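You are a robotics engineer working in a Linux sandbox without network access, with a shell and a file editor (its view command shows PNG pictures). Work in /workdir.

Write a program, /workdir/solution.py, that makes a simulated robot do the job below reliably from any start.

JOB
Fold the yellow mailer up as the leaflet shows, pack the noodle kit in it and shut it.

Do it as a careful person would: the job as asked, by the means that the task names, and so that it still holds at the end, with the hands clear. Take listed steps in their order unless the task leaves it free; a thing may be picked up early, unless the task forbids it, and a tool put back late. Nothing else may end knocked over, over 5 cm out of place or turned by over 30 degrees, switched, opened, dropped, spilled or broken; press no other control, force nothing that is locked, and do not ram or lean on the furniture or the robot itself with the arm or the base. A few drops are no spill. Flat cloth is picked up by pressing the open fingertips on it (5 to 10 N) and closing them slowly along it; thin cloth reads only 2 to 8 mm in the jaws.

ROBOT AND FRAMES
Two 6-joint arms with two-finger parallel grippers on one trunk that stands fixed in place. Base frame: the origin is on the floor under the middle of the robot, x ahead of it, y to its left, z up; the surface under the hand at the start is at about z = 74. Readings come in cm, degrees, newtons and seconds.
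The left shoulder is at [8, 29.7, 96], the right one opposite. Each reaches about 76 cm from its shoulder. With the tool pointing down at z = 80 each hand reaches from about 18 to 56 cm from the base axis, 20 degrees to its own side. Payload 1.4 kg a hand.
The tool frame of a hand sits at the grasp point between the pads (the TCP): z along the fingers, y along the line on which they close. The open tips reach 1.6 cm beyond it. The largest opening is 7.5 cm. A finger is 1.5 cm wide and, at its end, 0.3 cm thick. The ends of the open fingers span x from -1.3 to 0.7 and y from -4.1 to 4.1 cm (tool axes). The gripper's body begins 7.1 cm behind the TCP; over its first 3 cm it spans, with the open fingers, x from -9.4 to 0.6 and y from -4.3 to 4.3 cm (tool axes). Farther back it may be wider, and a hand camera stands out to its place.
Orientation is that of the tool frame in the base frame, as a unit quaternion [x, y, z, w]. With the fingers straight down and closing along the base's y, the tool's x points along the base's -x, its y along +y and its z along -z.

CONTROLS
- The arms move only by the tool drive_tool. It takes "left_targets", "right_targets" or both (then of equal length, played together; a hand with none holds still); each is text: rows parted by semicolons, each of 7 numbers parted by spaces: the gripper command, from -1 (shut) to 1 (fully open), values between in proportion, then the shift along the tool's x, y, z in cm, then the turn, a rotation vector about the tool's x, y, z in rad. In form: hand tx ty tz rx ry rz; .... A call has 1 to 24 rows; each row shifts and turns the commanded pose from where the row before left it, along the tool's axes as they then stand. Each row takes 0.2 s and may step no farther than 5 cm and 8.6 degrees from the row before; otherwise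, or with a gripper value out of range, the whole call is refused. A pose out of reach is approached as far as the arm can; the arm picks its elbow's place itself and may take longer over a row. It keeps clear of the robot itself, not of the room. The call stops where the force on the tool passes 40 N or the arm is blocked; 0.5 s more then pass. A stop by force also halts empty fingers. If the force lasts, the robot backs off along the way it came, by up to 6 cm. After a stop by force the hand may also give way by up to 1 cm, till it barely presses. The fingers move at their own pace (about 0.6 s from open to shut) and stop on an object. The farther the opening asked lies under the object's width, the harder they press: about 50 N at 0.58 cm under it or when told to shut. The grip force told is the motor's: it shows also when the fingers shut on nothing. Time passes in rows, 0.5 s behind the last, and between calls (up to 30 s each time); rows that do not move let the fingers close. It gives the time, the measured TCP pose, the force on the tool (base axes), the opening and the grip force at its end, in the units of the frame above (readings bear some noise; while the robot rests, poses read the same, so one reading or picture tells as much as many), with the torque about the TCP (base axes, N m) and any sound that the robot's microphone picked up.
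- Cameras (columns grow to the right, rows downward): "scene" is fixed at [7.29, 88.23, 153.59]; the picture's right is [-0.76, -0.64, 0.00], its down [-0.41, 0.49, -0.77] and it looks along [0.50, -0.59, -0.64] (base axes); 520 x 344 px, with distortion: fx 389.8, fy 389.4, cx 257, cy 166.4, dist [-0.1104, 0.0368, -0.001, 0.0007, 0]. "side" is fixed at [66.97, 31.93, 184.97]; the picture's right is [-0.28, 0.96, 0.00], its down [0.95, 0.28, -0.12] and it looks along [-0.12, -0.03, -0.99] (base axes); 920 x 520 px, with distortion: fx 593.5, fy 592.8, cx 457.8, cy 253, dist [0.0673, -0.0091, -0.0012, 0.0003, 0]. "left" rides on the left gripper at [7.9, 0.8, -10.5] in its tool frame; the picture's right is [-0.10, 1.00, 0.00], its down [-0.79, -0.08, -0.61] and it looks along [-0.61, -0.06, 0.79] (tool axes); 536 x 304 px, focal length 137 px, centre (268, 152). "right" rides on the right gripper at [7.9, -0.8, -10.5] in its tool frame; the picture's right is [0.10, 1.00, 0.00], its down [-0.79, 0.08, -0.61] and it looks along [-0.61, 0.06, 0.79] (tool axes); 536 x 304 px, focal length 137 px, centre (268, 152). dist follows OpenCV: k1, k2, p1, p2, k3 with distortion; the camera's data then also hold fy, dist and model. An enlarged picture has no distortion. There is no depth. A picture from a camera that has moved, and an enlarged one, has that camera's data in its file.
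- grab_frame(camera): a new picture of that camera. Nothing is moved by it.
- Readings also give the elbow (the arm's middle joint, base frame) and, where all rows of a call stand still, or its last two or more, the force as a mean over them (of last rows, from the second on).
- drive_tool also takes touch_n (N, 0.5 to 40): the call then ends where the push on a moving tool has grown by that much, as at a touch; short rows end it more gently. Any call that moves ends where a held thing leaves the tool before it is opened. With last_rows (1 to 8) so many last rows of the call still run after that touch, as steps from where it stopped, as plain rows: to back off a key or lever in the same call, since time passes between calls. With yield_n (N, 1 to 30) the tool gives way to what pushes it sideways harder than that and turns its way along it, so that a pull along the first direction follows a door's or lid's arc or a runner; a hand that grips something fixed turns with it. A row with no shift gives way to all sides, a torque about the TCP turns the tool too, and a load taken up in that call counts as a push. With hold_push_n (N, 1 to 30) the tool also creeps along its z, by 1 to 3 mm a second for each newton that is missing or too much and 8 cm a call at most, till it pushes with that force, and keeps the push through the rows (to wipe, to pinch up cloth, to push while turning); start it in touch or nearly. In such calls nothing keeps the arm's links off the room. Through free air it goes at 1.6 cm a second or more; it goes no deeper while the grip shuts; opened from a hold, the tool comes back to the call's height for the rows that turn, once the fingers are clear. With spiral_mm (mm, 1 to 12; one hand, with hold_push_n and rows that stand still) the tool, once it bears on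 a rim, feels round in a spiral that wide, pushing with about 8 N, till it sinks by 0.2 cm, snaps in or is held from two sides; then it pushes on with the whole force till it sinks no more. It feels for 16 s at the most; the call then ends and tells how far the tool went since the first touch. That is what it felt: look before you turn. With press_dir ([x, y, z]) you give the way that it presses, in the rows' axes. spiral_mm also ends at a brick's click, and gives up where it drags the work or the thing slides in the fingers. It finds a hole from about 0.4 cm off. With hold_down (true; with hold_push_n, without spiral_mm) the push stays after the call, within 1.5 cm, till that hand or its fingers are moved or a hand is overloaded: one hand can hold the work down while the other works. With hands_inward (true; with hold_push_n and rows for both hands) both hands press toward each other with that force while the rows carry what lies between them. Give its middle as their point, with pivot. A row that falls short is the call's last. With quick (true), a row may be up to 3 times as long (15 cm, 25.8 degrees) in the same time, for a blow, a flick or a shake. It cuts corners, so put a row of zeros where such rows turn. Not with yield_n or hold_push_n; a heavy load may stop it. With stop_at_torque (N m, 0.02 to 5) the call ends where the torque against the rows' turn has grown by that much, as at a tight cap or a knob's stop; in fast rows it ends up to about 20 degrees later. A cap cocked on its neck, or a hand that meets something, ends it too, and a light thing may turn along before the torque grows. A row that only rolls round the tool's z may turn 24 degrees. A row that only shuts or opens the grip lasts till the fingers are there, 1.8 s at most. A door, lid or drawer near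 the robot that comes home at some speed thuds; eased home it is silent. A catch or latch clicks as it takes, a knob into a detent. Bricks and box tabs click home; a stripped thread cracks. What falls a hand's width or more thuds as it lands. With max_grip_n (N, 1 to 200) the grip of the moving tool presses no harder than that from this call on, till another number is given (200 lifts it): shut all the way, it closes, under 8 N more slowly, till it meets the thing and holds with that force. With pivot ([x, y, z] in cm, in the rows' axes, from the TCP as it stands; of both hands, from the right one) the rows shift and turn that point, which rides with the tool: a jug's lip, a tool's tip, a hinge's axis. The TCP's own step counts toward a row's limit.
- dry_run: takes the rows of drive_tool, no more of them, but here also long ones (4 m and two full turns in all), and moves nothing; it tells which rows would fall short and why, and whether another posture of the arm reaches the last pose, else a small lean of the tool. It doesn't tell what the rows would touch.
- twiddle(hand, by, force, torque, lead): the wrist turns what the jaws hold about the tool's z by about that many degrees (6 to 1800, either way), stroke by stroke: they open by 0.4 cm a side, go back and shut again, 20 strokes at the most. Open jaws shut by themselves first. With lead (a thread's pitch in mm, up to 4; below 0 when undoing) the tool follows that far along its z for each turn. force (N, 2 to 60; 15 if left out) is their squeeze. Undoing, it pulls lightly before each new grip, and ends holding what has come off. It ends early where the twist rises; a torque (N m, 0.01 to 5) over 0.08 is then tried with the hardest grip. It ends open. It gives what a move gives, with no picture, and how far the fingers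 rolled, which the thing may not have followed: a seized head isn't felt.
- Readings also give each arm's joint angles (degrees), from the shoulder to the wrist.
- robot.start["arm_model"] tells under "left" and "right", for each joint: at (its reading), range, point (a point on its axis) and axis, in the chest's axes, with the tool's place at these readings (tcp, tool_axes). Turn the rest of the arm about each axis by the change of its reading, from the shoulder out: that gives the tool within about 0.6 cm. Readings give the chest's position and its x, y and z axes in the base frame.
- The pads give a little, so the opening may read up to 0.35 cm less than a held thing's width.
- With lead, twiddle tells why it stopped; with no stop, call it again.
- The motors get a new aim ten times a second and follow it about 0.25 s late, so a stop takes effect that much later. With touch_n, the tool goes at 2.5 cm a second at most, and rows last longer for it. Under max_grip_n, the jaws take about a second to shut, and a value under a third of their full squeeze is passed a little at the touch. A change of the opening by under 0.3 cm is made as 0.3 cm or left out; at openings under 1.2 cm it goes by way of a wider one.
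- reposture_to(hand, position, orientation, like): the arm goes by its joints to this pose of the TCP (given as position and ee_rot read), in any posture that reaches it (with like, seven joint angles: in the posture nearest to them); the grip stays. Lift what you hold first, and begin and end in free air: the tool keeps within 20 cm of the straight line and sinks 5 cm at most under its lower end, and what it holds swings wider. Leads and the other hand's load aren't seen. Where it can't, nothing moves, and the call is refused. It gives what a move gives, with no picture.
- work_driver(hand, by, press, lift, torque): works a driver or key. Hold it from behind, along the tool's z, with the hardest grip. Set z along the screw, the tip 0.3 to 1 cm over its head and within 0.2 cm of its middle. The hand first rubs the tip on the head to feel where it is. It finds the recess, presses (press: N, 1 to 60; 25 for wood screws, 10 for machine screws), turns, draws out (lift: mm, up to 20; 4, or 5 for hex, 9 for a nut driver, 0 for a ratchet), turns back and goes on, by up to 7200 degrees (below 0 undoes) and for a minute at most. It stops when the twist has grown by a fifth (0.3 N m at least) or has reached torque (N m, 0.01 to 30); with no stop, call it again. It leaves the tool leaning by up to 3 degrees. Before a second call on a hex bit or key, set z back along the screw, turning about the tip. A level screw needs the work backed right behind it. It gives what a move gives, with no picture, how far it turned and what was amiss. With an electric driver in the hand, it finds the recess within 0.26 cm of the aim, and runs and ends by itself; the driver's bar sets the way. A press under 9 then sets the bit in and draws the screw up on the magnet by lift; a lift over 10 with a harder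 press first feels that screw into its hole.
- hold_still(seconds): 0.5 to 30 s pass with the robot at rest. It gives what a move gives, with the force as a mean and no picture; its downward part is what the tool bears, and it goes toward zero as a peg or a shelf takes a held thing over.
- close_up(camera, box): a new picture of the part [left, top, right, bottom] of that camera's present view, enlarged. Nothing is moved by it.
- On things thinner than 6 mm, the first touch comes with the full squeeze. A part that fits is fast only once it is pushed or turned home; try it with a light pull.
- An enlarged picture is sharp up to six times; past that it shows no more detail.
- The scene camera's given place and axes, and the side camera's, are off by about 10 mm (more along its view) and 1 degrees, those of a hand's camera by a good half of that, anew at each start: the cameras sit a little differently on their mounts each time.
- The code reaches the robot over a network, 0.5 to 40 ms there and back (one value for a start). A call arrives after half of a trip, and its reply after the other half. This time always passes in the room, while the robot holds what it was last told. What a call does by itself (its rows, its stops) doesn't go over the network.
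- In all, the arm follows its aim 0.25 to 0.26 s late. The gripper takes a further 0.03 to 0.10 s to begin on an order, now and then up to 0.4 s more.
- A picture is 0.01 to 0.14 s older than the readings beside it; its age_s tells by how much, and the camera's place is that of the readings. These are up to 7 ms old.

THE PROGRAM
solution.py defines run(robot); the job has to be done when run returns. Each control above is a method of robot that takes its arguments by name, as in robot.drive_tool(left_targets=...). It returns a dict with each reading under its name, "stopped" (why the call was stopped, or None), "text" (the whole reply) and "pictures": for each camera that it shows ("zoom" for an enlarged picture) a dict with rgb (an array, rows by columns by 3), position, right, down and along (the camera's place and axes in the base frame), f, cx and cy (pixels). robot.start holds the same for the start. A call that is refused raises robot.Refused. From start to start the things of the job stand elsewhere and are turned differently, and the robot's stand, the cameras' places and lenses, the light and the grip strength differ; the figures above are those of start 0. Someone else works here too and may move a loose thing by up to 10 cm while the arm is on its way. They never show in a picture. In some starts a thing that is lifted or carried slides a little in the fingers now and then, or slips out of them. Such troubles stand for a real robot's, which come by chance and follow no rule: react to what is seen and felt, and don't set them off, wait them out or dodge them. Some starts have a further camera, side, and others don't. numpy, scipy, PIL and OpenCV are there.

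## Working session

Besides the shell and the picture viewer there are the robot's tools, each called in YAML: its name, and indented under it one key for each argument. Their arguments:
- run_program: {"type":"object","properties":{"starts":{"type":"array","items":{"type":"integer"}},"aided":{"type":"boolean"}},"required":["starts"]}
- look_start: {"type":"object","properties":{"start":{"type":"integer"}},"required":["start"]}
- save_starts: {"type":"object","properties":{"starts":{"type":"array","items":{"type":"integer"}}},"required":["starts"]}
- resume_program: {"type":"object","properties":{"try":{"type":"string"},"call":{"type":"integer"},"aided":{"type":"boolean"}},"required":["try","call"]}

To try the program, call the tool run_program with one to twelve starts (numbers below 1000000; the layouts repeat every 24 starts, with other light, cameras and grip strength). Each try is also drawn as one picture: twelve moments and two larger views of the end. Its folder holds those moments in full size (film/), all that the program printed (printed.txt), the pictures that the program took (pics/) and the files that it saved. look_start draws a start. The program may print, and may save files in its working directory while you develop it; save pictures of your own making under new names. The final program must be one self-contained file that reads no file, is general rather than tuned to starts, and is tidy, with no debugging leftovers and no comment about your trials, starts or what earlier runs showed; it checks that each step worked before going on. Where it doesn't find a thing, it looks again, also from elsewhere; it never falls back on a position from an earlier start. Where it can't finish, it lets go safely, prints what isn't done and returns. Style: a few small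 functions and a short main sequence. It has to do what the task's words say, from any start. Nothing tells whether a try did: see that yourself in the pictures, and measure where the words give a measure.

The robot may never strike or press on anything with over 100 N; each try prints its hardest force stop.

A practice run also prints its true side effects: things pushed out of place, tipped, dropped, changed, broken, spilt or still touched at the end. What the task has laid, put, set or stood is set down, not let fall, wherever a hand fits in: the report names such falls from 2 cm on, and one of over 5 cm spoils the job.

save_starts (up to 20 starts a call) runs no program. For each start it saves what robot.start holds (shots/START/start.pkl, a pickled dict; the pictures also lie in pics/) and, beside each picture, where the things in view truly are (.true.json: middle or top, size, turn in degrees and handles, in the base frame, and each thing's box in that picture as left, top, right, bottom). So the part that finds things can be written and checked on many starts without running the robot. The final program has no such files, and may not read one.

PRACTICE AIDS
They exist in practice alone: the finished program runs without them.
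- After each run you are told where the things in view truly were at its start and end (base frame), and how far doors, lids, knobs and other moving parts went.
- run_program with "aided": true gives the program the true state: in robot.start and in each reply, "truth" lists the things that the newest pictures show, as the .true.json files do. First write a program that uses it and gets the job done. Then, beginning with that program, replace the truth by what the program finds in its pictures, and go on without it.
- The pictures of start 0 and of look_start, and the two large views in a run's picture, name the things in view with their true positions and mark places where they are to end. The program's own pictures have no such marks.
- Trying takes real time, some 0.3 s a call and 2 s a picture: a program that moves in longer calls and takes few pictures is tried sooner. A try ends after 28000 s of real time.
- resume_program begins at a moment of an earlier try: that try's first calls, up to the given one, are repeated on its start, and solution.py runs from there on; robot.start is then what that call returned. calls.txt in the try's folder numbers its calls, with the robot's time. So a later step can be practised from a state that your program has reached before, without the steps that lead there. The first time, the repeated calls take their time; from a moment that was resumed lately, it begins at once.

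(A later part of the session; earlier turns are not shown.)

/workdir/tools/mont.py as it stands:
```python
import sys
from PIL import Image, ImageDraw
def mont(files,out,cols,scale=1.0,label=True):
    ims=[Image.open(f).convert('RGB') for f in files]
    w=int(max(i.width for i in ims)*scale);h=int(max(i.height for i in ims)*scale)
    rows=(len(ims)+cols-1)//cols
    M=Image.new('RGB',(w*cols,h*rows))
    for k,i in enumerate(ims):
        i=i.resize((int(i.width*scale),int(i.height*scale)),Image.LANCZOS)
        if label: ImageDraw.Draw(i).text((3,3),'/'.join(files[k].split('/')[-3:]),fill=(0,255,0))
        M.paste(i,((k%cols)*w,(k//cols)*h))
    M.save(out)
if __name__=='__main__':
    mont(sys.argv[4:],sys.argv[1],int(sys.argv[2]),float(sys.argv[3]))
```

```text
truly, at the end (base frame, cm): yellow mailer middle [43.8, 0.6, 74.1], turned -90.0 degrees; noodle kit middle [43.1, 0.3, 76.1], turned 92.0 degrees; yellow mailer inside top [44.2, 0.6, 74.2], turned -90.0 degrees; yellow mailer left wall top middle [43.8, 11.0, 80.3], turned to 88.2 degrees (shut 90.0, open 0.0); yellow mailer right wall top middle [43.8, -9.8, 80.3], turned to 86.8 degrees (shut 90.0, open 0.0); yellow mailer left outer wall middle [43.8, 11.2, 77.2], turned to 89.6 degrees (shut 90.0, open 0.0); yellow mailer left lid wing middle [43.7, 10.3, 77.7], turned to 91.0 degrees (shut 90.0, open 0.0); yellow mailer left inner wall middle [43.8, 10.7, 77.3], turned to 91.1 degrees (shut 90.0, open 0.0); yellow mailer left back ear middle [47.4, 11.0, 77.0], turned to 89.6 degrees (shut 90.0, open 0.0); yellow mailer left front ear middle [40.1, 11.0, 77.1], turned to 89.6 degrees (shut 90.0, open 0.0); yellow mailer right outer wall middle [43.8, -10.0, 77.2], turned to 89.6 degrees (shut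 90.0, open 0.0); yellow mailer right lid wing middle [43.7, -9.1, 77.7], turned to 91.1 degrees (shut 90.0, open 0.0); yellow mailer right inner wall middle [43.8, -9.5, 77.3], turned to 92.5 degrees (shut 90.0, open 0.0); yellow mailer right back ear middle [47.4, -9.8, 77.0], turned to 89.6 degrees (shut 90.0, open 0.0); yellow mailer right front ear middle [40.2, -9.8, 77.1], turned to 89.6 degrees (shut 90.0, open 0.0); yellow mailer lid middle [43.9, 0.6, 80.1], turned to 91.5 degrees (shut 90.0, open 0.0)
truly, parts that move: yellow mailer left outer wall turns from 90 (shut) to 0 (open) degrees: 0 at the start, 0 to 90.4 on the way, 89.6 at the end; yellow mailer left wall top turns from 90 (shut) to 0 (open) degrees: 0 at the start, 0 to 103.5 on the way, 88.2 at the end; yellow mailer left inner wall turns from 90 (shut) to 0 (open) degrees: 0 at the start, 0 to 105.3 on the way, 91.1 at the end; yellow mailer left front ear turns from 90 (shut) to 0 (open) degrees: 0 at the start, -6.8 to 152.5 on the way, 89.6 at the end; yellow mailer left back ear turns from 90 (shut) to 0 (open) degrees: 0 at the start, -20.9 to 155.2 on the way, 89.6 at the end; yellow mailer front wall turns from 90 (shut) to 0 (open) degrees: 0 at the start, 0 to 141.2 on the way, 89.4 at the end; yellow mailer back wall turns from 90 (shut) to 0 (open) degrees: 0 at the start, 0 to 146.7 on the way, 90.4 at the end; yellow mailer left lid wing turns from 90 (shut) to 0 (open) degrees: 0 at the start, -17.4 to 153.3 on the way, 91 at the end
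The noodle kit is packed and the mailer is shut.

start 71: the program ran to its end; ended at 1223 s after 603 calls; force stops 0; side effects: none; picture: runs/152_start71/film.png
truly, at the start (base frame, cm): yellow mailer middle [46.8, 17.3, 74.1], turned -137.0 degrees; noodle kit middle [58.9, -24.4, 75.9], turned -83.0 degrees; yellow mailer inside top [47.0, 17.0, 74.2], turned -137.0 degrees; yellow mailer right front ear middle [30.5, 15.1, 74.1], turned to -0.0 degrees (shut 90.0, open 0.0); yellow mailer front wall middle [40.1, 24.3, 74.1], turned to 0.0 degrees (shut 90.0, open 0.0); yellow mailer right outer wall middle [36.8, 7.9, 74.1], turned to 0.0 degrees (shut 90.0, open 0.0); yellow mailer right wall top middle [34.4, 5.6, 74.1], turned to 0.0 degrees (shut 90.0, open 0.0); yellow mailer right inner wall middle [32.0, 3.3, 74.1], turned to 0.0 degrees (shut 90.0, open 0.0); yellow mailer left front ear middle [49.9, 33.4, 74.1], turned to -0.0 degrees (shut 90.0, open 0.0); yellow mailer right back ear middle [43.7, 1.2, 74.1], turned to 0.0 degrees (shut 90.0, open 0.0); yellow mailer back wall middle [53.4, 10.2, 74.1], turned to -0.0 degrees (shut 90.0, open 0.0); yellow mailer left outer wall middle [56.7, 26.7, 74.1], turned to 0.0 degrees (shut 90.0, open 0.0); yellow mailer left wall top middle [59.1, 29.0, 74.1], turned to 0.0 degrees (shut 90.0, open 0.0); yellow mailer left inner wall middle [61.5, 31.2, 74.1], turned to 0.0 degrees (shut 90.0, open 0.0); yellow mailer left back ear middle [63.0, 19.5, 74.1], turned to 0.0 degrees (shut 90.0, open 0.0); yellow mailer right lid wing middle [51.4, -5.2, 74.1], turned to 0.0 degrees (shut 90.0, open 0.0)
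truly, at the end (base frame, cm): yellow mailer middle [42.5, 0.1, 74.1], turned -88.0 degrees; noodle kit middle [42.1, 0.0, 76.1], turned 92.0 degrees; yellow mailer inside top [42.9, 0.1, 74.2], turned -88.0 degrees; yellow mailer left wall top middle [42.2, 10.4, 80.3], turned to 87.6 degrees (shut 90.0, open 0.0); yellow mailer right wall top middle [42.8, -10.3, 80.3], turned to 87.4 degrees (shut 90.0, open 0.0); yellow mailer left outer wall middle [42.2, 10.7, 77.2], turned to 89.6 degrees (shut 90.0, open 0.0); yellow mailer left back ear middle [45.9, 10.5, 77.0], turned to 89.6 degrees (shut 90.0, open 0.0); yellow mailer left lid wing middle [42.2, 9.8, 77.7], turned to 91.0 degrees (shut 90.0, open 0.0); yellow mailer left inner wall middle [42.3, 10.2, 77.3], turned to 91.7 degrees (shut 90.0, open 0.0); yellow mailer right outer wall middle [42.8, -10.5, 77.2], turned to 89.6 degrees (shut 90.0, open 0.0); yellow mailer right lid wing middle [42.7, -9.6, 77.7], turned to 90.7 degrees (shut 90.0, open 0.0); yellow mailer right inner wall middle [42.8, -10.0, 77.3], turned to 92.0 degrees (shut 90.0, open 0.0); yellow mailer right back ear middle [46.4, -10.2, 77.0], turned to 89.6 degrees (shut 90.0, open 0.0); yellow mailer left front ear middle [38.6, 10.3, 77.1], turned to 89.6 degrees (shut 90.0, open 0.0); yellow mailer right front ear middle [39.1, -10.4, 77.1], turned to 89.6 degrees (shut 90.0, open 0.0); yellow mailer lid middle [42.6, 0.1, 80.1], turned to 91.5 degrees (shut 90.0, open 0.0)
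truly, parts that move: yellow mailer right front ear turns from 90 (shut) to 0 (open) degrees: -0 at the start, -10.4 to 152.6 on the way, 89.6 at the end; yellow mailer front wall turns from 90 (shut) to 0 (open) degrees: 0 at the start, 0 to 143.1 on the way, 89.4 at the end; yellow mailer right outer wall turns from 90 (shut) to 0 (open) degrees: 0 at the start, 0 to 90.4 on the way, 89.6 at the end; yellow mailer right wall top turns from 90 (shut) to 0 (open) degrees: 0 at the start, -0.1 to 103.5 on the way, 87.4 at the end; yellow mailer right inner wall turns from 90 (shut) to 0 (open) degrees: 0 at the start, -0.2 to 105.8 on the way, 92 at the end; yellow mailer left front ear turns from 90 (shut) to 0 (open) degrees: -0 at the start, -10.4 to 151.7 on the way, 89.6 at the end; yellow mailer right back ear turns from 90 (shut) to 0 (open) degrees: 0 at the start, -24.2 to 155.9 on the way, 89.6 at the end; yellow mailer back wall turns from 90 (shut) to 0 (open) degrees: -0 at the start, -0 to 147.9 on the way, 90.4 at the end
The noodle kit is packed and the mailer is shut.

start 72: the program ran to its end; ended at 1240 s after 605 calls; force stops 0; side effects: none; picture: runs/152_start72/film.png
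truly, at the start (base frame, cm): yellow mailer middle [39.9, 20.8, 74.1], turned -85.0 degrees; noodle kit middle [71.5, -6.4, 75.9], turned 150.0 degrees; yellow mailer inside top [40.2, 20.8, 74.2], turned -85.0 degrees; yellow mailer front wall middle [30.2, 20.0, 74.1], turned to 0.0 degrees (shut 90.0, open 0.0); yellow mailer left front ear middle [29.2, 33.3, 74.1], turned to -0.0 degrees (shut 90.0, open 0.0); yellow mailer left outer wall middle [38.7, 34.4, 74.1], turned to 0.0 degrees (shut 90.0, open 0.0); yellow mailer left wall top middle [38.5, 37.7, 74.1], turned to 0.0 degrees (shut 90.0, open 0.0); yellow mailer left inner wall middle [38.2, 41.0, 74.1], turned to 0.0 degrees (shut 90.0, open 0.0); yellow mailer right front ear middle [31.4, 6.7, 74.1], turned to -0.0 degrees (shut 90.0, open 0.0); yellow mailer back wall middle [49.5, 21.6, 74.1], turned to -0.0 degrees (shut 90.0, open 0.0); yellow mailer left back ear middle [48.3, 34.8, 74.1], turned to 0.0 degrees (shut 90.0, open 0.0); yellow mailer right outer wall middle [41.0, 7.1, 74.1], turned to 0.0 degrees (shut 90.0, open 0.0); yellow mailer right wall top middle [41.2, 3.8, 74.1], turned to 0.0 degrees (shut 90.0, open 0.0); yellow mailer right back ear middle [50.5, 8.3, 74.1], turned to 0.0 degrees (shut 90.0, open 0.0); yellow mailer right inner wall middle [41.5, 0.5, 74.1], turned to 0.0 degrees (shut 90.0, open 0.0); yellow mailer lid middle [59.1, 22.4, 74.1], turned to 0.0 degrees (shut 90.0, open 0.0)
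truly, at the end (base frame, cm): yellow mailer middle [42.4, 0.3, 74.1], turned -92.0 degrees; noodle kit middle [42.0, 0.0, 76.1], turned -91.0 degrees; yellow mailer inside top [42.8, 0.3, 74.2], turned -92.0 degrees; yellow mailer left wall top middle [42.7, 10.7, 80.3], turned to 87.6 degrees (shut 90.0, open 0.0); yellow mailer right wall top middle [42.1, -10.1, 80.3], turned to 87.2 degrees (shut 90.0, open 0.0); yellow mailer left outer wall middle [42.7, 10.9, 77.2], turned to 89.6 degrees (shut 90.0, open 0.0); yellow mailer left lid wing middle [42.6, 10.0, 77.7], turned to 90.9 degrees (shut 90.0, open 0.0); yellow mailer left inner wall middle [42.7, 10.4, 77.3], turned to 91.7 degrees (shut 90.0, open 0.0); yellow mailer left back ear middle [46.3, 10.6, 77.0], turned to 89.6 degrees (shut 90.0, open 0.0); yellow mailer right outer wall middle [42.1, -10.3, 77.2], turned to 89.6 degrees (shut 90.0, open 0.0); yellow mailer right back ear middle [45.7, -10.2, 77.0], turned to 89.6 degrees (shut 90.0, open 0.0); yellow mailer right lid wing middle [42.0, -9.5, 77.7], turned to 89.1 degrees (shut 90.0, open 0.0); yellow mailer left front ear middle [39.0, 10.8, 77.1], turned to 89.6 degrees (shut 90.0, open 0.0); yellow mailer right inner wall middle [42.1, -9.8, 77.3], turned to 92.2 degrees (shut 90.0, open 0.0); yellow mailer right front ear middle [38.4, -9.9, 77.1], turned to 89.6 degrees (shut 90.0, open 0.0); yellow mailer lid middle [42.5, 0.3, 80.1], turned to 91.4 degrees (shut 90.0, open 0.0)
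truly, parts that move: yellow mailer front wall turns from 90 (shut) to 0 (open) degrees: 0 at the start, 0 to 145.1 on the way, 89.4 at the end; yellow mailer left front ear turns from 90 (shut) to 0 (open) degrees: -0 at the start, -14.4 to 149.9 on the way, 89.6 at the end; yellow mailer left outer wall turns from 90 (shut) to 0 (open) degrees: 0 at the start, 0 to 90.4 on the way, 89.6 at the end; yellow mailer left wall top turns from 90 (shut) to 0 (open) degrees: 0 at the start, -0.7 to 103.2 on the way, 87.6 at the end; yellow mailer left inner wall turns from 90 (shut) to 0 (open) degrees: 0 at the start, -0.8 to 109.8 on the way, 91.7 at the end; yellow mailer right front ear turns from 90 (shut) to 0 (open) degrees: -0 at the start, -14.4 to 163.6 on the way, 89.6 at the end; yellow mailer back wall turns from 90 (shut) to 0 (open) degrees: -0 at the start, -0 to 146.7 on the way, 90.4 at the end; yellow mailer left back ear turns from 90 (shut) to 0 (open) degrees: 0 at the start, -20.8 to 156.3 on the way, 89.6 at the end
The noodle kit is packed and the mailer is shut.

start 73: the program ran to its end; ended at 1107 s after 535 calls; force stops 0; side effects: none; picture: runs/152_start73/film.png
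truly, at the start (base frame, cm): yellow mailer middle [51.2, 14.7, 74.1], turned 30.0 degrees; noodle kit middle [54.0, -11.8, 75.9], turned -44.0 degrees; yellow mailer inside top [51.0, 15.1, 74.2], turned 30.0 degrees; yellow mailer tuck flap middle [37.0, 39.5, 74.1], turned to 0.0 degrees (shut 90.0, open 0.0); yellow mailer left lid wing middle [31.0, 25.6, 74.1], turned to 0.0 degrees (shut 90.0, open 0.0); yellow mailer lid middle [41.6, 31.4, 74.1], turned to 0.0 degrees (shut 90.0, open 0.0); yellow mailer right lid wing middle [52.0, 37.7, 74.1], turned to 0.0 degrees (shut 90.0, open 0.0); yellow mailer left back ear middle [35.0, 16.4, 74.1], turned to 0.0 degrees (shut 90.0, open 0.0); yellow mailer back wall middle [46.4, 23.1, 74.1], turned to -0.0 degrees (shut 90.0, open 0.0)
truly, at the end (base frame, cm): yellow mailer middle [42.9, 0.5, 74.1], turned -90.0 degrees; noodle kit middle [42.4, 0.4, 76.1], turned 90.0 degrees; yellow mailer inside top [43.3, 0.5, 74.2], turned -90.0 degrees; yellow mailer left wall top middle [42.9, 10.9, 80.3], turned to 87.4 degrees (shut 90.0, open 0.0); yellow mailer right wall top middle [42.9, -9.8, 80.3], turned to 87.6 degrees (shut 90.0, open 0.0); yellow mailer left outer wall middle [42.9, 11.1, 77.2], turned to 89.6 degrees (shut 90.0, open 0.0); yellow mailer left lid wing middle [42.8, 10.3, 77.7], turned to 90.1 degrees (shut 90.0, open 0.0); yellow mailer left back ear middle [46.5, 10.9, 77.0], turned to 89.6 degrees (shut 90.0, open 0.0); yellow mailer left inner wall middle [42.9, 10.6, 77.3], turned to 91.9 degrees (shut 90.0, open 0.0); yellow mailer right outer wall middle [42.9, -10.1, 77.2], turned to 89.6 degrees (shut 90.0, open 0.0); yellow mailer left front ear middle [39.2, 10.9, 77.1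], turned to 89.6 degrees (shut 90.0, open 0.0); yellow mailer right lid wing middle [42.8, -9.2, 77.7], turned to 91.2 degrees (shut 90.0, open 0.0); yellow mailer right inner wall middle [42.9, -9.6, 77.3], turned to 91.7 degrees (shut 90.0, open 0.0); yellow mailer right back ear middle [46.6, -9.8, 77.0], turned to 89.6 degrees (shut 90.0, open 0.0); yellow mailer right front ear middle [39.3, -9.8, 77.1], turned to 89.6 degrees (shut 90.0, open 0.0); yellow mailer lid middle [43.0, 0.5, 80.1], turned to 91.5 degrees (shut 90.0, open 0.0)
truly, parts that move: yellow mailer tuck flap turns from 90 (shut) to 0 (open) degrees: 0 at the start, 0 to 123.9 on the way, 88.1 at the end; yellow mailer left lid wing turns from 90 (shut) to 0 (open) degrees: 0 at the start, -17.4 to 151.8 on the way, 90.1 at the end; yellow mailer lid turns from 90 (shut) to 0 (open) degrees: 0 at the start, -8 to 91.5 on the way, 91.5 at the end; yellow mailer right lid wing turns from 90 (shut) to 0 (open) degrees: 0 at the start, -16.6 to 154 on the way, 91.2 at the end; yellow mailer left back ear turns from 90 (shut) to 0 (open) degrees: 0 at the start, -19.4 to 149.1 on the way, 89.6 at the end; yellow mailer back wall turns from 90 (shut) to 0 (open) degrees: -0 at the start, -0 to 146.2 on the way, 90.3 at the end; yellow mailer right back ear turns from 90 (shut) to 0 (open) degrees: 0 at the start, -19.4 to 151.4 on the way, 89.6 at the end; yellow mailer left outer wall turns from 90 (shut) to 0 (open) degrees: -0 at the start, -0.3 to 90.4 on the way, 89.6 at the end
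The noodle kit is packed and the mailer is shut.

start 74: the program ran to its end; ended at 1134 s after 549 calls; force stops 0; side effects: none; picture: runs/152_start74/film.png
truly, at the start (base frame, cm): yellow mailer middle [46.1, 30.6, 74.1], turned 26.0 degrees; noodle kit middle [48.4, -11.9, 75.9], turned -155.0 degrees; yellow mailer inside top [45.9, 31.0, 74.2], turned 26.0 degrees; yellow mailer left back ear middle [29.9, 33.5, 74.1], turned to 0.0 degrees (shut 90.0, open 0.0); yellow mailer left outer wall middle [33.7, 24.7, 74.1], turned to -0.0 degrees (shut 90.0, open 0.0); yellow mailer left wall top middle [30.7, 23.3, 74.1], turned to -0.0 degrees (shut 90.0, open 0.0); yellow mailer left inner wall middle [27.8, 21.8, 74.1], turned to -0.0 degrees (shut 90.0, open 0.0); yellow mailer back wall middle [41.9, 39.4, 74.1], turned to -0.0 degrees (shut 90.0, open 0.0); yellow mailer left lid wing middle [26.7, 43.0, 74.1], turned to 0.0 degrees (shut 90.0, open 0.0); yellow mailer left front ear middle [38.2, 16.3, 74.1], turned to -0.0 degrees (shut 90.0, open 0.0); yellow mailer lid middle [37.7, 48.0, 74.1], turned to 0.0 degrees (shut 90.0, open 0.0); yellow mailer front wall middle [50.3, 21.9, 74.1], turned to 0.0 degrees (shut 90.0, open 0.0); yellow mailer right back ear middle [53.9, 45.0, 74.1], turned to 0.0 degrees (shut 90.0, open 0.0); yellow mailer right outer wall middle [58.4, 36.6, 74.1], turned to 0.0 degrees (shut 90.0, open 0.0); yellow mailer tuck flap middle [33.7, 56.4, 74.1], turned to 0.0 degrees (shut 90.0, open 0.0); yellow mailer right lid wing middle [48.5, 53.5, 74.1], turned to 0.0 degrees (shut 90.0, open 0.0)
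truly, at the end (base frame, cm): yellow mailer middle [43.4, 0.8, 74.1], turned -91.0 degrees; noodle kit middle [43.1, 0.5, 76.1], turned -90.0 degrees; yellow mailer inside top [43.8, 0.8, 74.2], turned -91.0 degrees; yellow mailer left wall top middle [43.5, 11.2, 80.3], turned to 87.8 degrees (shut 90.0, open 0.0); yellow mailer right wall top middle [43.3, -9.6, 80.3], turned to 87.5 degrees (shut 90.0, open 0.0); yellow mailer left outer wall middle [43.5, 11.4, 77.2], turned to 89.6 degrees (shut 90.0, open 0.0); yellow mailer left lid wing middle [43.4, 10.5, 77.7], turned to 90.0 degrees (shut 90.0, open 0.0); yellow mailer left inner wall middle [43.5, 10.9, 77.3], turned to 91.5 degrees (shut 90.0, open 0.0); yellow mailer left back ear middle [47.1, 11.1, 77.0], turned to 89.6 degrees (shut 90.0, open 0.0); yellow mailer left front ear middle [39.9, 11.2, 77.1], turned to 89.6 degrees (shut 90.0, open 0.0); yellow mailer right outer wall middle [43.3, -9.8, 77.2], turned to 89.6 degrees (shut 90.0, open 0.0); yellow mailer right lid wing middle [43.2, -8.9, 77.7], turned to 90.4 degrees (shut 90.0, open 0.0); yellow mailer right inner wall middle [43.3, -9.3, 77.3], turned to 91.9 degrees (shut 90.0, open 0.0); yellow mailer right back ear middle [46.9, -9.6, 77.0], turned to 89.6 degrees (shut 90.0, open 0.0); yellow mailer right front ear middle [39.6, -9.5, 77.1], turned to 89.6 degrees (shut 90.0, open 0.0); yellow mailer lid middle [43.5, 0.8, 80.1], turned to 91.5 degrees (shut 90.0, open 0.0)
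truly, parts that move: yellow mailer left back ear turns from 90 (shut) to 0 (open) degrees: 0 at the start, -27.7 to 152.2 on the way, 89.6 at the end; yellow mailer left outer wall turns from 90 (shut) to 0 (open) degrees: -0 at the start, -0 to 90.4 on the way, 89.6 at the end; yellow mailer left wall top turns from 90 (shut) to 0 (open) degrees: -0 at the start, -0.1 to 103.9 on the way, 87.8 at the end; yellow mailer left inner wall turns from 90 (shut) to 0 (open) degrees: -0 at the start, -0 to 108.5 on the way, 91.5 at the end; yellow mailer back wall turns from 90 (shut) to 0 (open) degrees: -0 at the start, -0 to 150.2 on the way, 90.4 at the end; yellow mailer left lid wing turns from 90 (shut) to 0 (open) degrees: 0 at the start, -15.9 to 154.6 on the way, 90 at the end; yellow mailer left front ear turns from 90 (shut) to 0 (open) degrees: -0 at the start, -11.4 to 151.8 on the way, 89.6 at the end; yellow mailer lid turns from 90 (shut) to 0 (open) degrees: 0 at the start, -8.6 to 91.5 on the way, 91.5 at the end
The noodle kit is packed and the mailer is shut.

start 75: the program ran to its end; ended at 1188 s after 578 calls; force stops 0; side effects: none; picture: runs/152_start75/film.png
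truly, at the start (base frame, cm): yellow mailer middle [38.8, 31.9, 74.1], turned -113.0 degrees; noodle kit middle [38.3, 3.0, 75.9], turned -150.0 degrees; yellow mailer inside top [39.2, 31.8, 74.2], turned -113.0 degrees; yellow mailer front wall middle [29.9, 35.6, 74.1], turned to 0.0 degrees (shut 90.0, open 0.0); yellow mailer right front ear middle [24.8, 23.3, 74.1], turned to -0.0 degrees (shut 90.0, open 0.0); yellow mailer left front ear middle [35.1, 47.9, 74.1], turned to -0.0 degrees (shut 90.0, open 0.0); yellow mailer right outer wall middle [33.5, 19.3, 74.1], turned to 0.0 degrees (shut 90.0, open 0.0); yellow mailer right wall top middle [32.2, 16.2, 74.1], turned to 0.0 degrees (shut 90.0, open 0.0); yellow mailer left outer wall middle [44.1, 44.5, 74.1], turned to 0.0 degrees (shut 90.0, open 0.0); yellow mailer back wall middle [47.7, 28.2, 74.1], turned to -0.0 degrees (shut 90.0, open 0.0); yellow mailer right inner wall middle [30.9, 13.2, 74.1], turned to 0.0 degrees (shut 90.0, open 0.0); yellow mailer left wall top middle [45.4, 47.6, 74.1], turned to 0.0 degrees (shut 90.0, open 0.0); yellow mailer right back ear middle [42.4, 15.9, 74.1], turned to 0.0 degrees (shut 90.0, open 0.0); yellow mailer left inner wall middle [46.6, 50.6, 74.1], turned to 0.0 degrees (shut 90.0, open 0.0); yellow mailer left back ear middle [52.7, 40.5, 74.1], turned to 0.0 degrees (shut 90.0, open 0.0); yellow mailer lid middle [56.6, 24.5, 74.1], turned to 0.0 degrees (shut 90.0, open 0.0)
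truly, at the end (base frame, cm): yellow mailer middle [43.3, -0.4, 74.1], turned -92.0 degrees; noodle kit middle [42.4, -0.8, 76.1], turned -92.0 degrees; yellow mailer inside top [43.7, -0.4, 74.2], turned -92.0 degrees; yellow mailer left wall top middle [43.7, 10.0, 80.3], turned to 86.9 degrees (shut 90.0, open 0.0); yellow mailer right wall top middle [42.9, -10.7, 80.3], turned to 87.8 degrees (shut 90.0, open 0.0); yellow mailer left outer wall middle [43.7, 10.2, 77.2], turned to 89.6 degrees (shut 90.0, open 0.0); yellow mailer left lid wing middle [43.6, 9.3, 77.7], turned to 91.0 degrees (shut 90.0, open 0.0); yellow mailer right outer wall middle [42.9, -11.0, 77.2], turned to 89.6 degrees (shut 90.0, open 0.0); yellow mailer left inner wall middle [43.7, 9.7, 77.3], turned to 92.4 degrees (shut 90.0, open 0.0); yellow mailer right back ear middle [46.5, -10.9, 77.0], turned to 89.6 degrees (shut 90.0, open 0.0); yellow mailer right lid wing middle [42.8, -10.0, 77.7], turned to 91.5 degrees (shut 90.0, open 0.0); yellow mailer right inner wall middle [42.9, -10.4, 77.3], turned to 91.5 degrees (shut 90.0, open 0.0); yellow mailer left back ear middle [47.3, 9.9, 77.0], turned to 89.6 degrees (shut 90.0, open 0.0); yellow mailer left front ear middle [40.0, 10.1, 77.1], turned to 89.6 degrees (shut 90.0, open 0.0); yellow mailer right front ear middle [39.2, -10.6, 77.1], turned to 89.6 degrees (shut 90.0, open 0.0); yellow mailer lid middle [43.4, -0.4, 80.1], turned to 91.5 degrees (shut 90.0, open 0.0)
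truly, parts that move: yellow mailer front wall turns from 90 (shut) to 0 (open) degrees: 0 at the start, 0 to 143.4 on the way, 89.4 at the end; yellow mailer right front ear turns from 90 (shut) to 0 (open) degrees: -0 at the start, -11.1 to 154.4 on the way, 89.6 at the end; yellow mailer left front ear turns from 90 (shut) to 0 (open) degrees: -0 at the start, -11.1 to 151.8 on the way, 89.6 at the end; yellow mailer right outer wall turns from 90 (shut) to 0 (open) degrees: 0 at the start, 0 to 90.4 on the way, 89.6 at the end; yellow mailer right wall top turns from 90 (shut) to 0 (open) degrees: 0 at the start, -0.1 to 103.4 on the way, 87.8 at the end; yellow mailer left outer wall turns from 90 (shut) to 0 (open) degrees: 0 at the start, 0 to 90.4 on the way, 89.6 at the end; yellow mailer back wall turns from 90 (shut) to 0 (open) degrees: -0 at the start, -0 to 147.3 on the way, 90.3 at the end; yellow mailer right inner wall turns from 90 (shut) to 0 (open) degrees: 0 at the start, -0.1 to 106.6 on the way, 91.5 at the end
The noodle kit is packed and the mailer is shut.

start 76: the program ran to its end; ended at 1171 s after 564 calls; force stops 0; side effects: none; picture: runs/152_start76/film.png
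truly, at the start (base frame, cm): yellow mailer middle [47.4, 7.8, 74.1], turned 137.0 degrees; noodle kit middle [34.3, -27.0, 75.9], turned 46.0 degrees; yellow mailer inside top [47.1, 7.5, 74.2], turned 137.0 degrees; yellow mailer right wall top middle [34.9, 19.3, 74.1], turned to 0.0 degrees (shut 90.0, open 0.0); yellow mailer tuck flap middle [28.1, -13.3, 74.1], turned to -0.0 degrees (shut 90.0, open 0.0); yellow mailer right outer wall middle [37.3, 17.0, 74.1], turned to 0.0 degrees (shut 90.0, open 0.0); yellow mailer right inner wall middle [32.4, 21.5, 74.1], turned to 0.0 degrees (shut 90.0, open 0.0); yellow mailer lid middle [34.4, -6.4, 74.1], turned to 0.0 degrees (shut 90.0, open 0.0); yellow mailer right back ear middle [31.1, 9.7, 74.1], turned to 0.0 degrees (shut 90.0, open 0.0); yellow mailer right front ear middle [44.1, 23.8, 74.1], turned to -0.0 degrees (shut 90.0, open 0.0); yellow mailer left lid wing middle [43.1, -14.8, 74.1], turned to 0.0 degrees (shut 90.0, open 0.0); yellow mailer right lid wing middle [25.3, 1.6, 74.1], turned to 0.0 degrees (shut 90.0, open 0.0); yellow mailer back wall middle [40.8, 0.6, 74.1], turned to -0.0 degrees (shut 90.0, open 0.0); yellow mailer front wall middle [53.9, 14.9, 74.1], turned to 0.0 degrees (shut 90.0, open 0.0); yellow mailer left back ear middle [50.7, -8.3, 74.1], turned to 0.0 degrees (shut 90.0, open 0.0); yellow mailer left outer wall middle [57.5, -1.5, 74.1], turned to 0.0 degrees (shut 90.0, open 0.0)
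truly, at the end (base frame, cm): yellow mailer middle [42.6, 0.2, 74.1], turned -88.0 degrees; noodle kit middle [42.0, -0.2, 76.1], turned 94.0 degrees; yellow mailer inside top [43.0, 0.2, 74.2], turned -88.0 degrees; yellow mailer left wall top middle [42.3, 10.6, 80.3], turned to 88.7 degrees (shut 90.0, open 0.0); yellow mailer right wall top middle [42.9, -10.1, 80.3], turned to 88.4 degrees (shut 90.0, open 0.0); yellow mailer left outer wall middle [42.3, 10.8, 77.2], turned to 89.6 degrees (shut 90.0, open 0.0); yellow mailer left back ear middle [45.9, 10.7, 77.0], turned to 89.6 degrees (shut 90.0, open 0.0); yellow mailer left lid wing middle [42.2, 9.9, 77.7], turned to 90.7 degrees (shut 90.0, open 0.0); yellow mailer left inner wall middle [42.3, 10.3, 77.3], turned to 90.6 degrees (shut 90.0, open 0.0); yellow mailer right outer wall middle [42.9, -10.4, 77.2], turned to 89.6 degrees (shut 90.0, open 0.0); yellow mailer right lid wing middle [42.8, -9.5, 77.7], turned to 91.0 degrees (shut 90.0, open 0.0); yellow mailer left front ear middle [38.6, 10.5, 77.1], turned to 89.6 degrees (shut 90.0, open 0.0); yellow mailer right inner wall middle [42.9, -9.9, 77.3], turned to 91.0 degrees (shut 90.0, open 0.0); yellow mailer right back ear middle [46.5, -10.0, 77.0], turned to 89.6 degrees (shut 90.0, open 0.0); yellow mailer right front ear middle [39.3, -10.2, 77.1], turned to 89.6 degrees (shut 90.0, open 0.0); yellow mailer lid middle [42.7, 0.2, 80.1], turned to 91.5 degrees (shut 90.0, open 0.0)
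truly, parts that move: yellow mailer right wall top turns from 90 (shut) to 0 (open) degrees: 0 at the start, -0.1 to 103.4 on the way, 88.4 at the end; yellow mailer tuck flap turns from 90 (shut) to 0 (open) degrees: -0 at the start, -1 to 123.9 on the way, 88.1 at the end; yellow mailer right outer wall turns from 90 (shut) to 0 (open) degrees: 0 at the start, 0 to 90.4 on the way, 89.6 at the end; yellow mailer right inner wall turns from 90 (shut) to 0 (open) degrees: 0 at the start, -0.1 to 112.9 on the way, 91 at the end; yellow mailer lid turns from 90 (shut) to 0 (open) degrees: 0 at the start, -8.8 to 91.5 on the way, 91.5 at the end; yellow mailer right back ear turns from 90 (shut) to 0 (open) degrees: 0 at the start, -27.5 to 155 on the way, 89.6 at the end; yellow mailer right front ear turns from 90 (shut) to 0 (open) degrees: -0 at the start, -17.9 to 151.4 on the way, 89.6 at the end; yellow mailer left lid wing turns from 90 (shut) to 0 (open) degrees: 0 at the start, -17.3 to 152.9 on the way, 90.7 at the end
The noodle kit is packed and the mailer is shut.
```

```bash
cd /workdir && ls runs/152_start69 && cat runs/152_start69/printed.txt | tail -30 && wc -l runs/152_start69/calls.txt && grep -n -i -E 'force|thud|stop' runs/152_start69/calls.txt | head -30
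```

```text
calls.txt
film
film.png
pics
printed.txt
solution.py
The noodle kit is packed and the mailer is shut.
680 runs/152_start69/calls.txt
```

View /workdir/runs/152_start69/film.png

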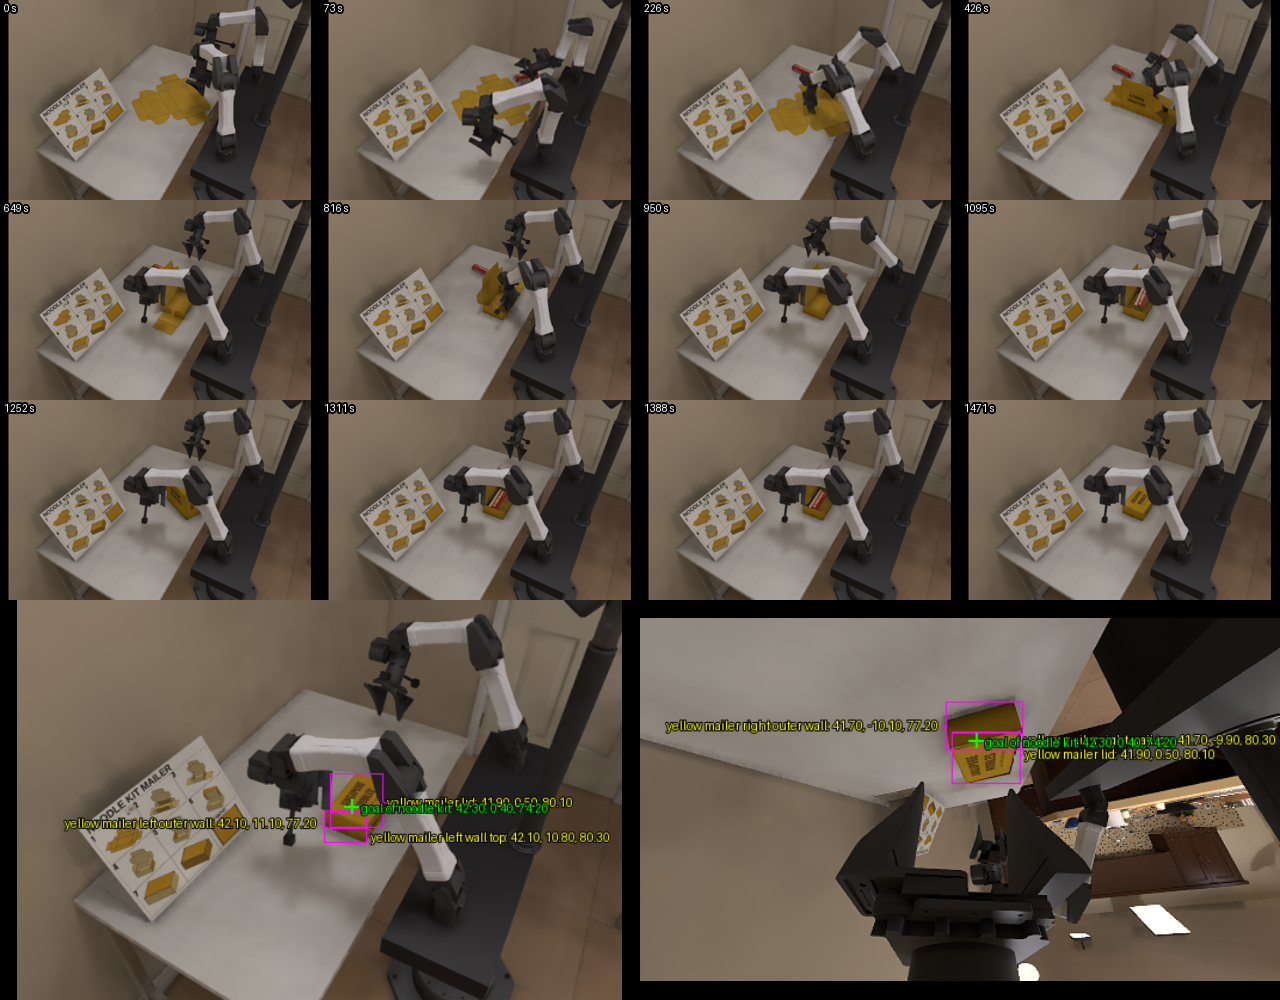

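```bash
cd /workdir && awk 'NR>=1' runs/152_start69/calls.txt | cut -c1-200 | sed -n '420,560p'; ls runs/152_start69/pics | tail -150 | grep png | tr '\n' ' '
```

```text
420 884.9 s grab_frame
421 887.7 s drive_tool
422 890.4 s drive_tool
423 893.5 s drive_tool
424 897.4 s drive_tool
425 897.5 s grab_frame
426 897.5 s grab_frame
427 900.1 s drive_tool
428 900.2 s grab_frame
429 902.8 s drive_tool
430 906.7 s drive_tool
431 910.5 s drive_tool
432 913.6 s drive_tool
433 913.6 s grab_frame
434 913.7 s grab_frame
435 913.7 s grab_frame
436 919.4 s drive_tool
437 919.4 s grab_frame
438 923.2 s drive_tool
439 923.2 s grab_frame
440 927.4 s drive_tool
441 927.4 s grab_frame
442 927.4 s grab_frame
443 927.5 s grab_frame
444 932.7 s drive_tool
445 932.8 s grab_frame
446 936.5 s drive_tool
447 936.5 s grab_frame
448 940.6 s drive_tool
449 944.5 s drive_tool
450 944.5 s grab_frame
451 949.1 s drive_tool
452 949.1 s grab_frame
453 949.7 s grab_frame
454 949.7 s grab_frame
455 956.8 s drive_tool
456 956.9 s grab_frame
457 961.4 s drive_tool
458 961.4 s grab_frame
459 967.8 s drive_tool
460 968.7 s drive_tool
461 971.5 s drive_tool
462 974.4 s drive_tool
463 975.9 s drive_tool
464 976.0 s grab_frame
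465 976.0 s grab_frame
466 978.5 s drive_tool
467 978.6 s grab_frame
468 979.1 s grab_frame
469 979.1 s grab_frame
470 983.8 s drive_tool
471 984.5 s drive_tool
472 987.7 s drive_tool
473 991.6 s drive_tool
474 995.2 s drive_tool
475 998.4 s drive_tool
476 998.4 s grab_frame
477 998.5 s grab_frame
478 998.5 s grab_frame
479 1004.4 s drive_tool
480 1004.4 s grab_frame
481 1008.4 s drive_tool
482 1008.5 s grab_frame
483 1012.9 s drive_tool
484 1012.9 s grab_frame
485 1013.0 s grab_frame
486 1013.0 s grab_frame
487 1018.6 s drive_tool
488 1018.7 s grab_frame
489 1022.5 s drive_tool
490 1022.5 s grab_frame
491 1026.7 s drive_tool
492 1030.6 s drive_tool
493 1030.6 s grab_frame
494 1035.2 s drive_tool
495 1035.2 s grab_frame
496 1036.1 s grab_frame
497 1036.2 s grab_frame
498 1043.4 s drive_tool
499 1043.4 s grab_frame
500 1048.0 s drive_tool
501 1048.0 s grab_frame
502 1054.6 s drive_tool
503 1057.1 s drive_tool
504 1059.6 s drive_tool
505 1059.7 s grab_frame
506 1059.7 s grab_frame
507 1059.8 s grab_frame
508 1065.4 s drive_tool
509 1065.4 s grab_frame
510 1069.3 s drive_tool
511 1069.3 s grab_frame
512 1073.8 s drive_tool
513 1077.7 s drive_tool
514 1077.7 s grab_frame
515 1082.3 s drive_tool
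516 1082.3 s grab_frame
517 1083.1 s grab_frame
518 1083.1 s grab_frame
519 1090.1 s drive_tool
520 1090.2 s grab_frame
521 1094.7 s drive_tool
522 1094.8 s grab_frame
523 1095.2 s grab_frame
524 1095.2 s grab_frame
525 1102.0 s drive_tool
526 1102.0 s grab_frame
527 1106.6 s drive_tool
528 1106.6 s grab_frame
529 1112.0 s drive_tool
530 1115.0 s drive_tool
531 1117.5 s drive_tool
532 1120.8 s drive_tool
533 1120.9 s grab_frame
534 1125.4 s drive_tool
535 1125.5 s grab_frame
536 1131.7 s drive_tool
537 1132.6 s drive_tool
538 1134.0 s drive_tool
539 1136.5 s drive_tool
540 1139.6 s drive_tool
541 1139.7 s grab_frame
542 1144.2 s drive_tool
543 1144.3 s grab_frame
544 1150.3 s drive_tool
545 1150.4 s grab_frame
546 1154.9 s drive_tool
547 1155.0 s grab_frame
548 1165.7 s drive_tool
549 1166.7 s drive_tool
550 1167.4 s drive_tool
551 1168.1 s drive_tool
552 1168.9 s drive_tool
553 1169.6 s drive_tool
554 1170.4 s drive_tool
555 1175.1 s drive_tool
556 1176.5 s drive_tool
557 1180.8 s drive_tool
558 1180.9 s grab_frame
559 1185.4 s drive_tool
560 1185.5 s grab_frame
505_left.png 507_right.png 508_scene.png 509_left.png 516_scene.png 517_left.png 518_right.png 520_right.png 522_right.png 524_scene.png 525_left.png 526_right.png 528_right.png 530_right.png 533_right.png 535_right.png 536_scene.png 537_left.png 539_right.png 541_right.png 545_scene.png 546_left.png 547_right.png 549_right.png 551_right.png 554_right.png 556_right.png 557_scene.png 558_left.png 560_right.png 562_right.png 563_scene.png 564_left.png 566_right.png 568_right.png 573_right.png 575_right.png 581_right.png 583_right.png 585_right.png 588_right.png 599_right.png 601_right.png 607_right.png 609_right.png 615_right.png 617_right.png 630_scene.png 631_left.png 632_right.png 634_right.png 640_scene.png 641_left.png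 644_scene.png 645_left.png 646_right.png 653_scene.png 654_left.png 655_right.png 660_scene.png 661_right.png 668_scene.png 669_left.png 670_right.png 675_scene.png 676_left.png 683_scene.png 684_left.png 685_right.png 694_scene.png 695_left.png 696_right.png 720_scene.png 721_left.png 722_right.png 
```

```bash
cd /workdir && grep -n '^def ' solution.py | sed -n '1,200p' | tr '\n' ';' ; echo; cat tools/pics.py
```

```text
20:def vec(*values):;24:def unit(v):;28:def sin(degrees):;32:def cos(degrees):;36:def wrap(degrees):;40:def rotation(radians):;44:def turn(axis, degrees):;48:def turn_between(first, second):;53:def other(hand):;57:def tool_axes(camera_side, lean=(0, 0, 0)):;74:def forward(hand, q):;90:def joints(hand, pose):;108:def slack(hand, pose):;114:def nearest_reach(hand, pose):;127:def corrected(hand, pose, errors):;133:def for_motors(hand, pose, errors):;141:def loaded(hand, pose, force):;147:def lifted(pose, height):;151:def backed(pose, depth):;155:def swung(pose, point, axis, degrees):;160:def relative(pose, base):;164:def combined(base, pose):;168:def blend(first, second, share):;173:def row_text(first, second):;179:def in_rows(starts, paths, step):;344:def both_sides(outline):;348:def both_ends(outline):;352:def blank_panels():;373:def rim_points(corners):;384:def mailer_faces(folds):;399:def kit_faces():;499:def fit(views, colour, arrange, guess, spread, reaches=(14, 9, 5, 3, 3)):;520:def search(views, colour, faces, xs, ys, yaws):;531:def cover(views, colour, faces):;536:def climb(score, guess, steps):;549:def fit_errors(views, frame):;573:def toward_shoulder(hand, point):;577:def leaning(hand, poses_at, least=0):;582:def take_view(arms, camera):;587:def stand_by(arms, hands=HANDS, swing=0):;601:def survey_poses(hand, target, count=12):;616:def search_mailer(views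, folds):;620:def calibrate(arms):;677:def match_kit(views, guess, steps, least=.35):;698:def look_at_kit(arms, spot):;709:def spot_kit(views, middle, span):;716:def find_kit(arms, spot):;736:def let_go(arms, hands=HANDS):;746:def drawing_back(arms, hand):;756:def holding_down(arms, hand, pose, force, height, aside=(0, 0, 0)):;767:def shut_on_card(arms, hand, poses):;773:def pinch(arms, hand, poses, depth, height, gap):;780:def release(arms, hand, pose):;785:def holding_wall(mailer, hand, lean=0):;803:def bring_home(mailer):;813:def drag_blank(arms, start, goal):;834:def place_blank(mailer):;875:def pry(arms, hand, crease, width):;895:def get_under(arms, hand, crease, width):;903:def sweep(arms, hand, crease, stations):;908:def overfold(arms, hand, crease, lean):;919:def bracing_base(mailer, height, aside):;924:def front_crease(f):;928:def raise_ends(mailer):;940:def fold_back_wall(mailer):;950:def fold_front_wall(mailer):;967:def fold_ear(arms, hand, f, wall):;981:def fold_ears(mailer, hand):;987:def wing_grip(f, hand, wing, forward=0.):;994:def stand_lid(mailer, hand):;1008:def roll_over(arms, hand, root):;1030:def seat_tabs(arms, hand, root, pose, clicked):;1047:def side_crease(f, hand):;1051:def raise_side(mailer, hand):;1063:def roll_side(mailer, hand):;1077:def kit_grip(kit, tilt):;1082:def plan_kit_grip(kit, goal):;1092:def draw_kit(arms, kit):;1104:def holds_kit(arms):;1108:def shut_on_kit(arms, grip):;1116:def grip_kit(arms, spot, goal):;1134:def leave_kit(arms):;1139:def carry_kit(arms, kit, tilt, goal, height):;1143:def set_kit_aside(arms):;1151:def kit_is_aside(arms):;1155:def seen_hold(arms, hold):;1164:def lower_into_tray(mailer, hold):;1181:def seen_in_tray(mailer):;1192:def centre_kit(mailer):;1207:def pack_kit(mailer):;1221:def kit_is_packed(mailer):;1229:def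 crease_wings(mailer):;1248:def press_wing(mailer, hand):;1262:def crease_tuck(mailer):;1279:def shut_lid(mailer):;1315:def attempt(arms, what, step, done, tries=5):;1327:def fold(mailer, step, wanted, others=()):;1336:def lock_side(mailer, hand):;1345:def fold_tray(mailer):;1357:def fold_lid(mailer):;1365:def run(robot):;
import sys,os
sys.path.insert(0,'/workdir/tools')
from mont import mont
run=sys.argv[1];d='/workdir/runs/'+run;calls=[l.split() for l in open(d+'/calls.txt') if l[0].isdigit()]
pics=sorted([p for p in os.listdir(d+'/pics') if p.endswith('.png') and not p.startswith('000')],key=lambda p:int(p.split('_')[0]))
grabs=[int(c[0]) for c in calls if 'grab_frame' in c][-len(pics):];off=int(calls[0][0])-1
at=dict(zip(grabs,pics));want=[int(a) for a in sys.argv[4:]]
print({w:at.get(w) for w in want})
mont([d+'/pics/'+at[w] for w in want if w in at],'/workdir/v/a.png',int(sys.argv[2]),float(sys.argv[3]))
```

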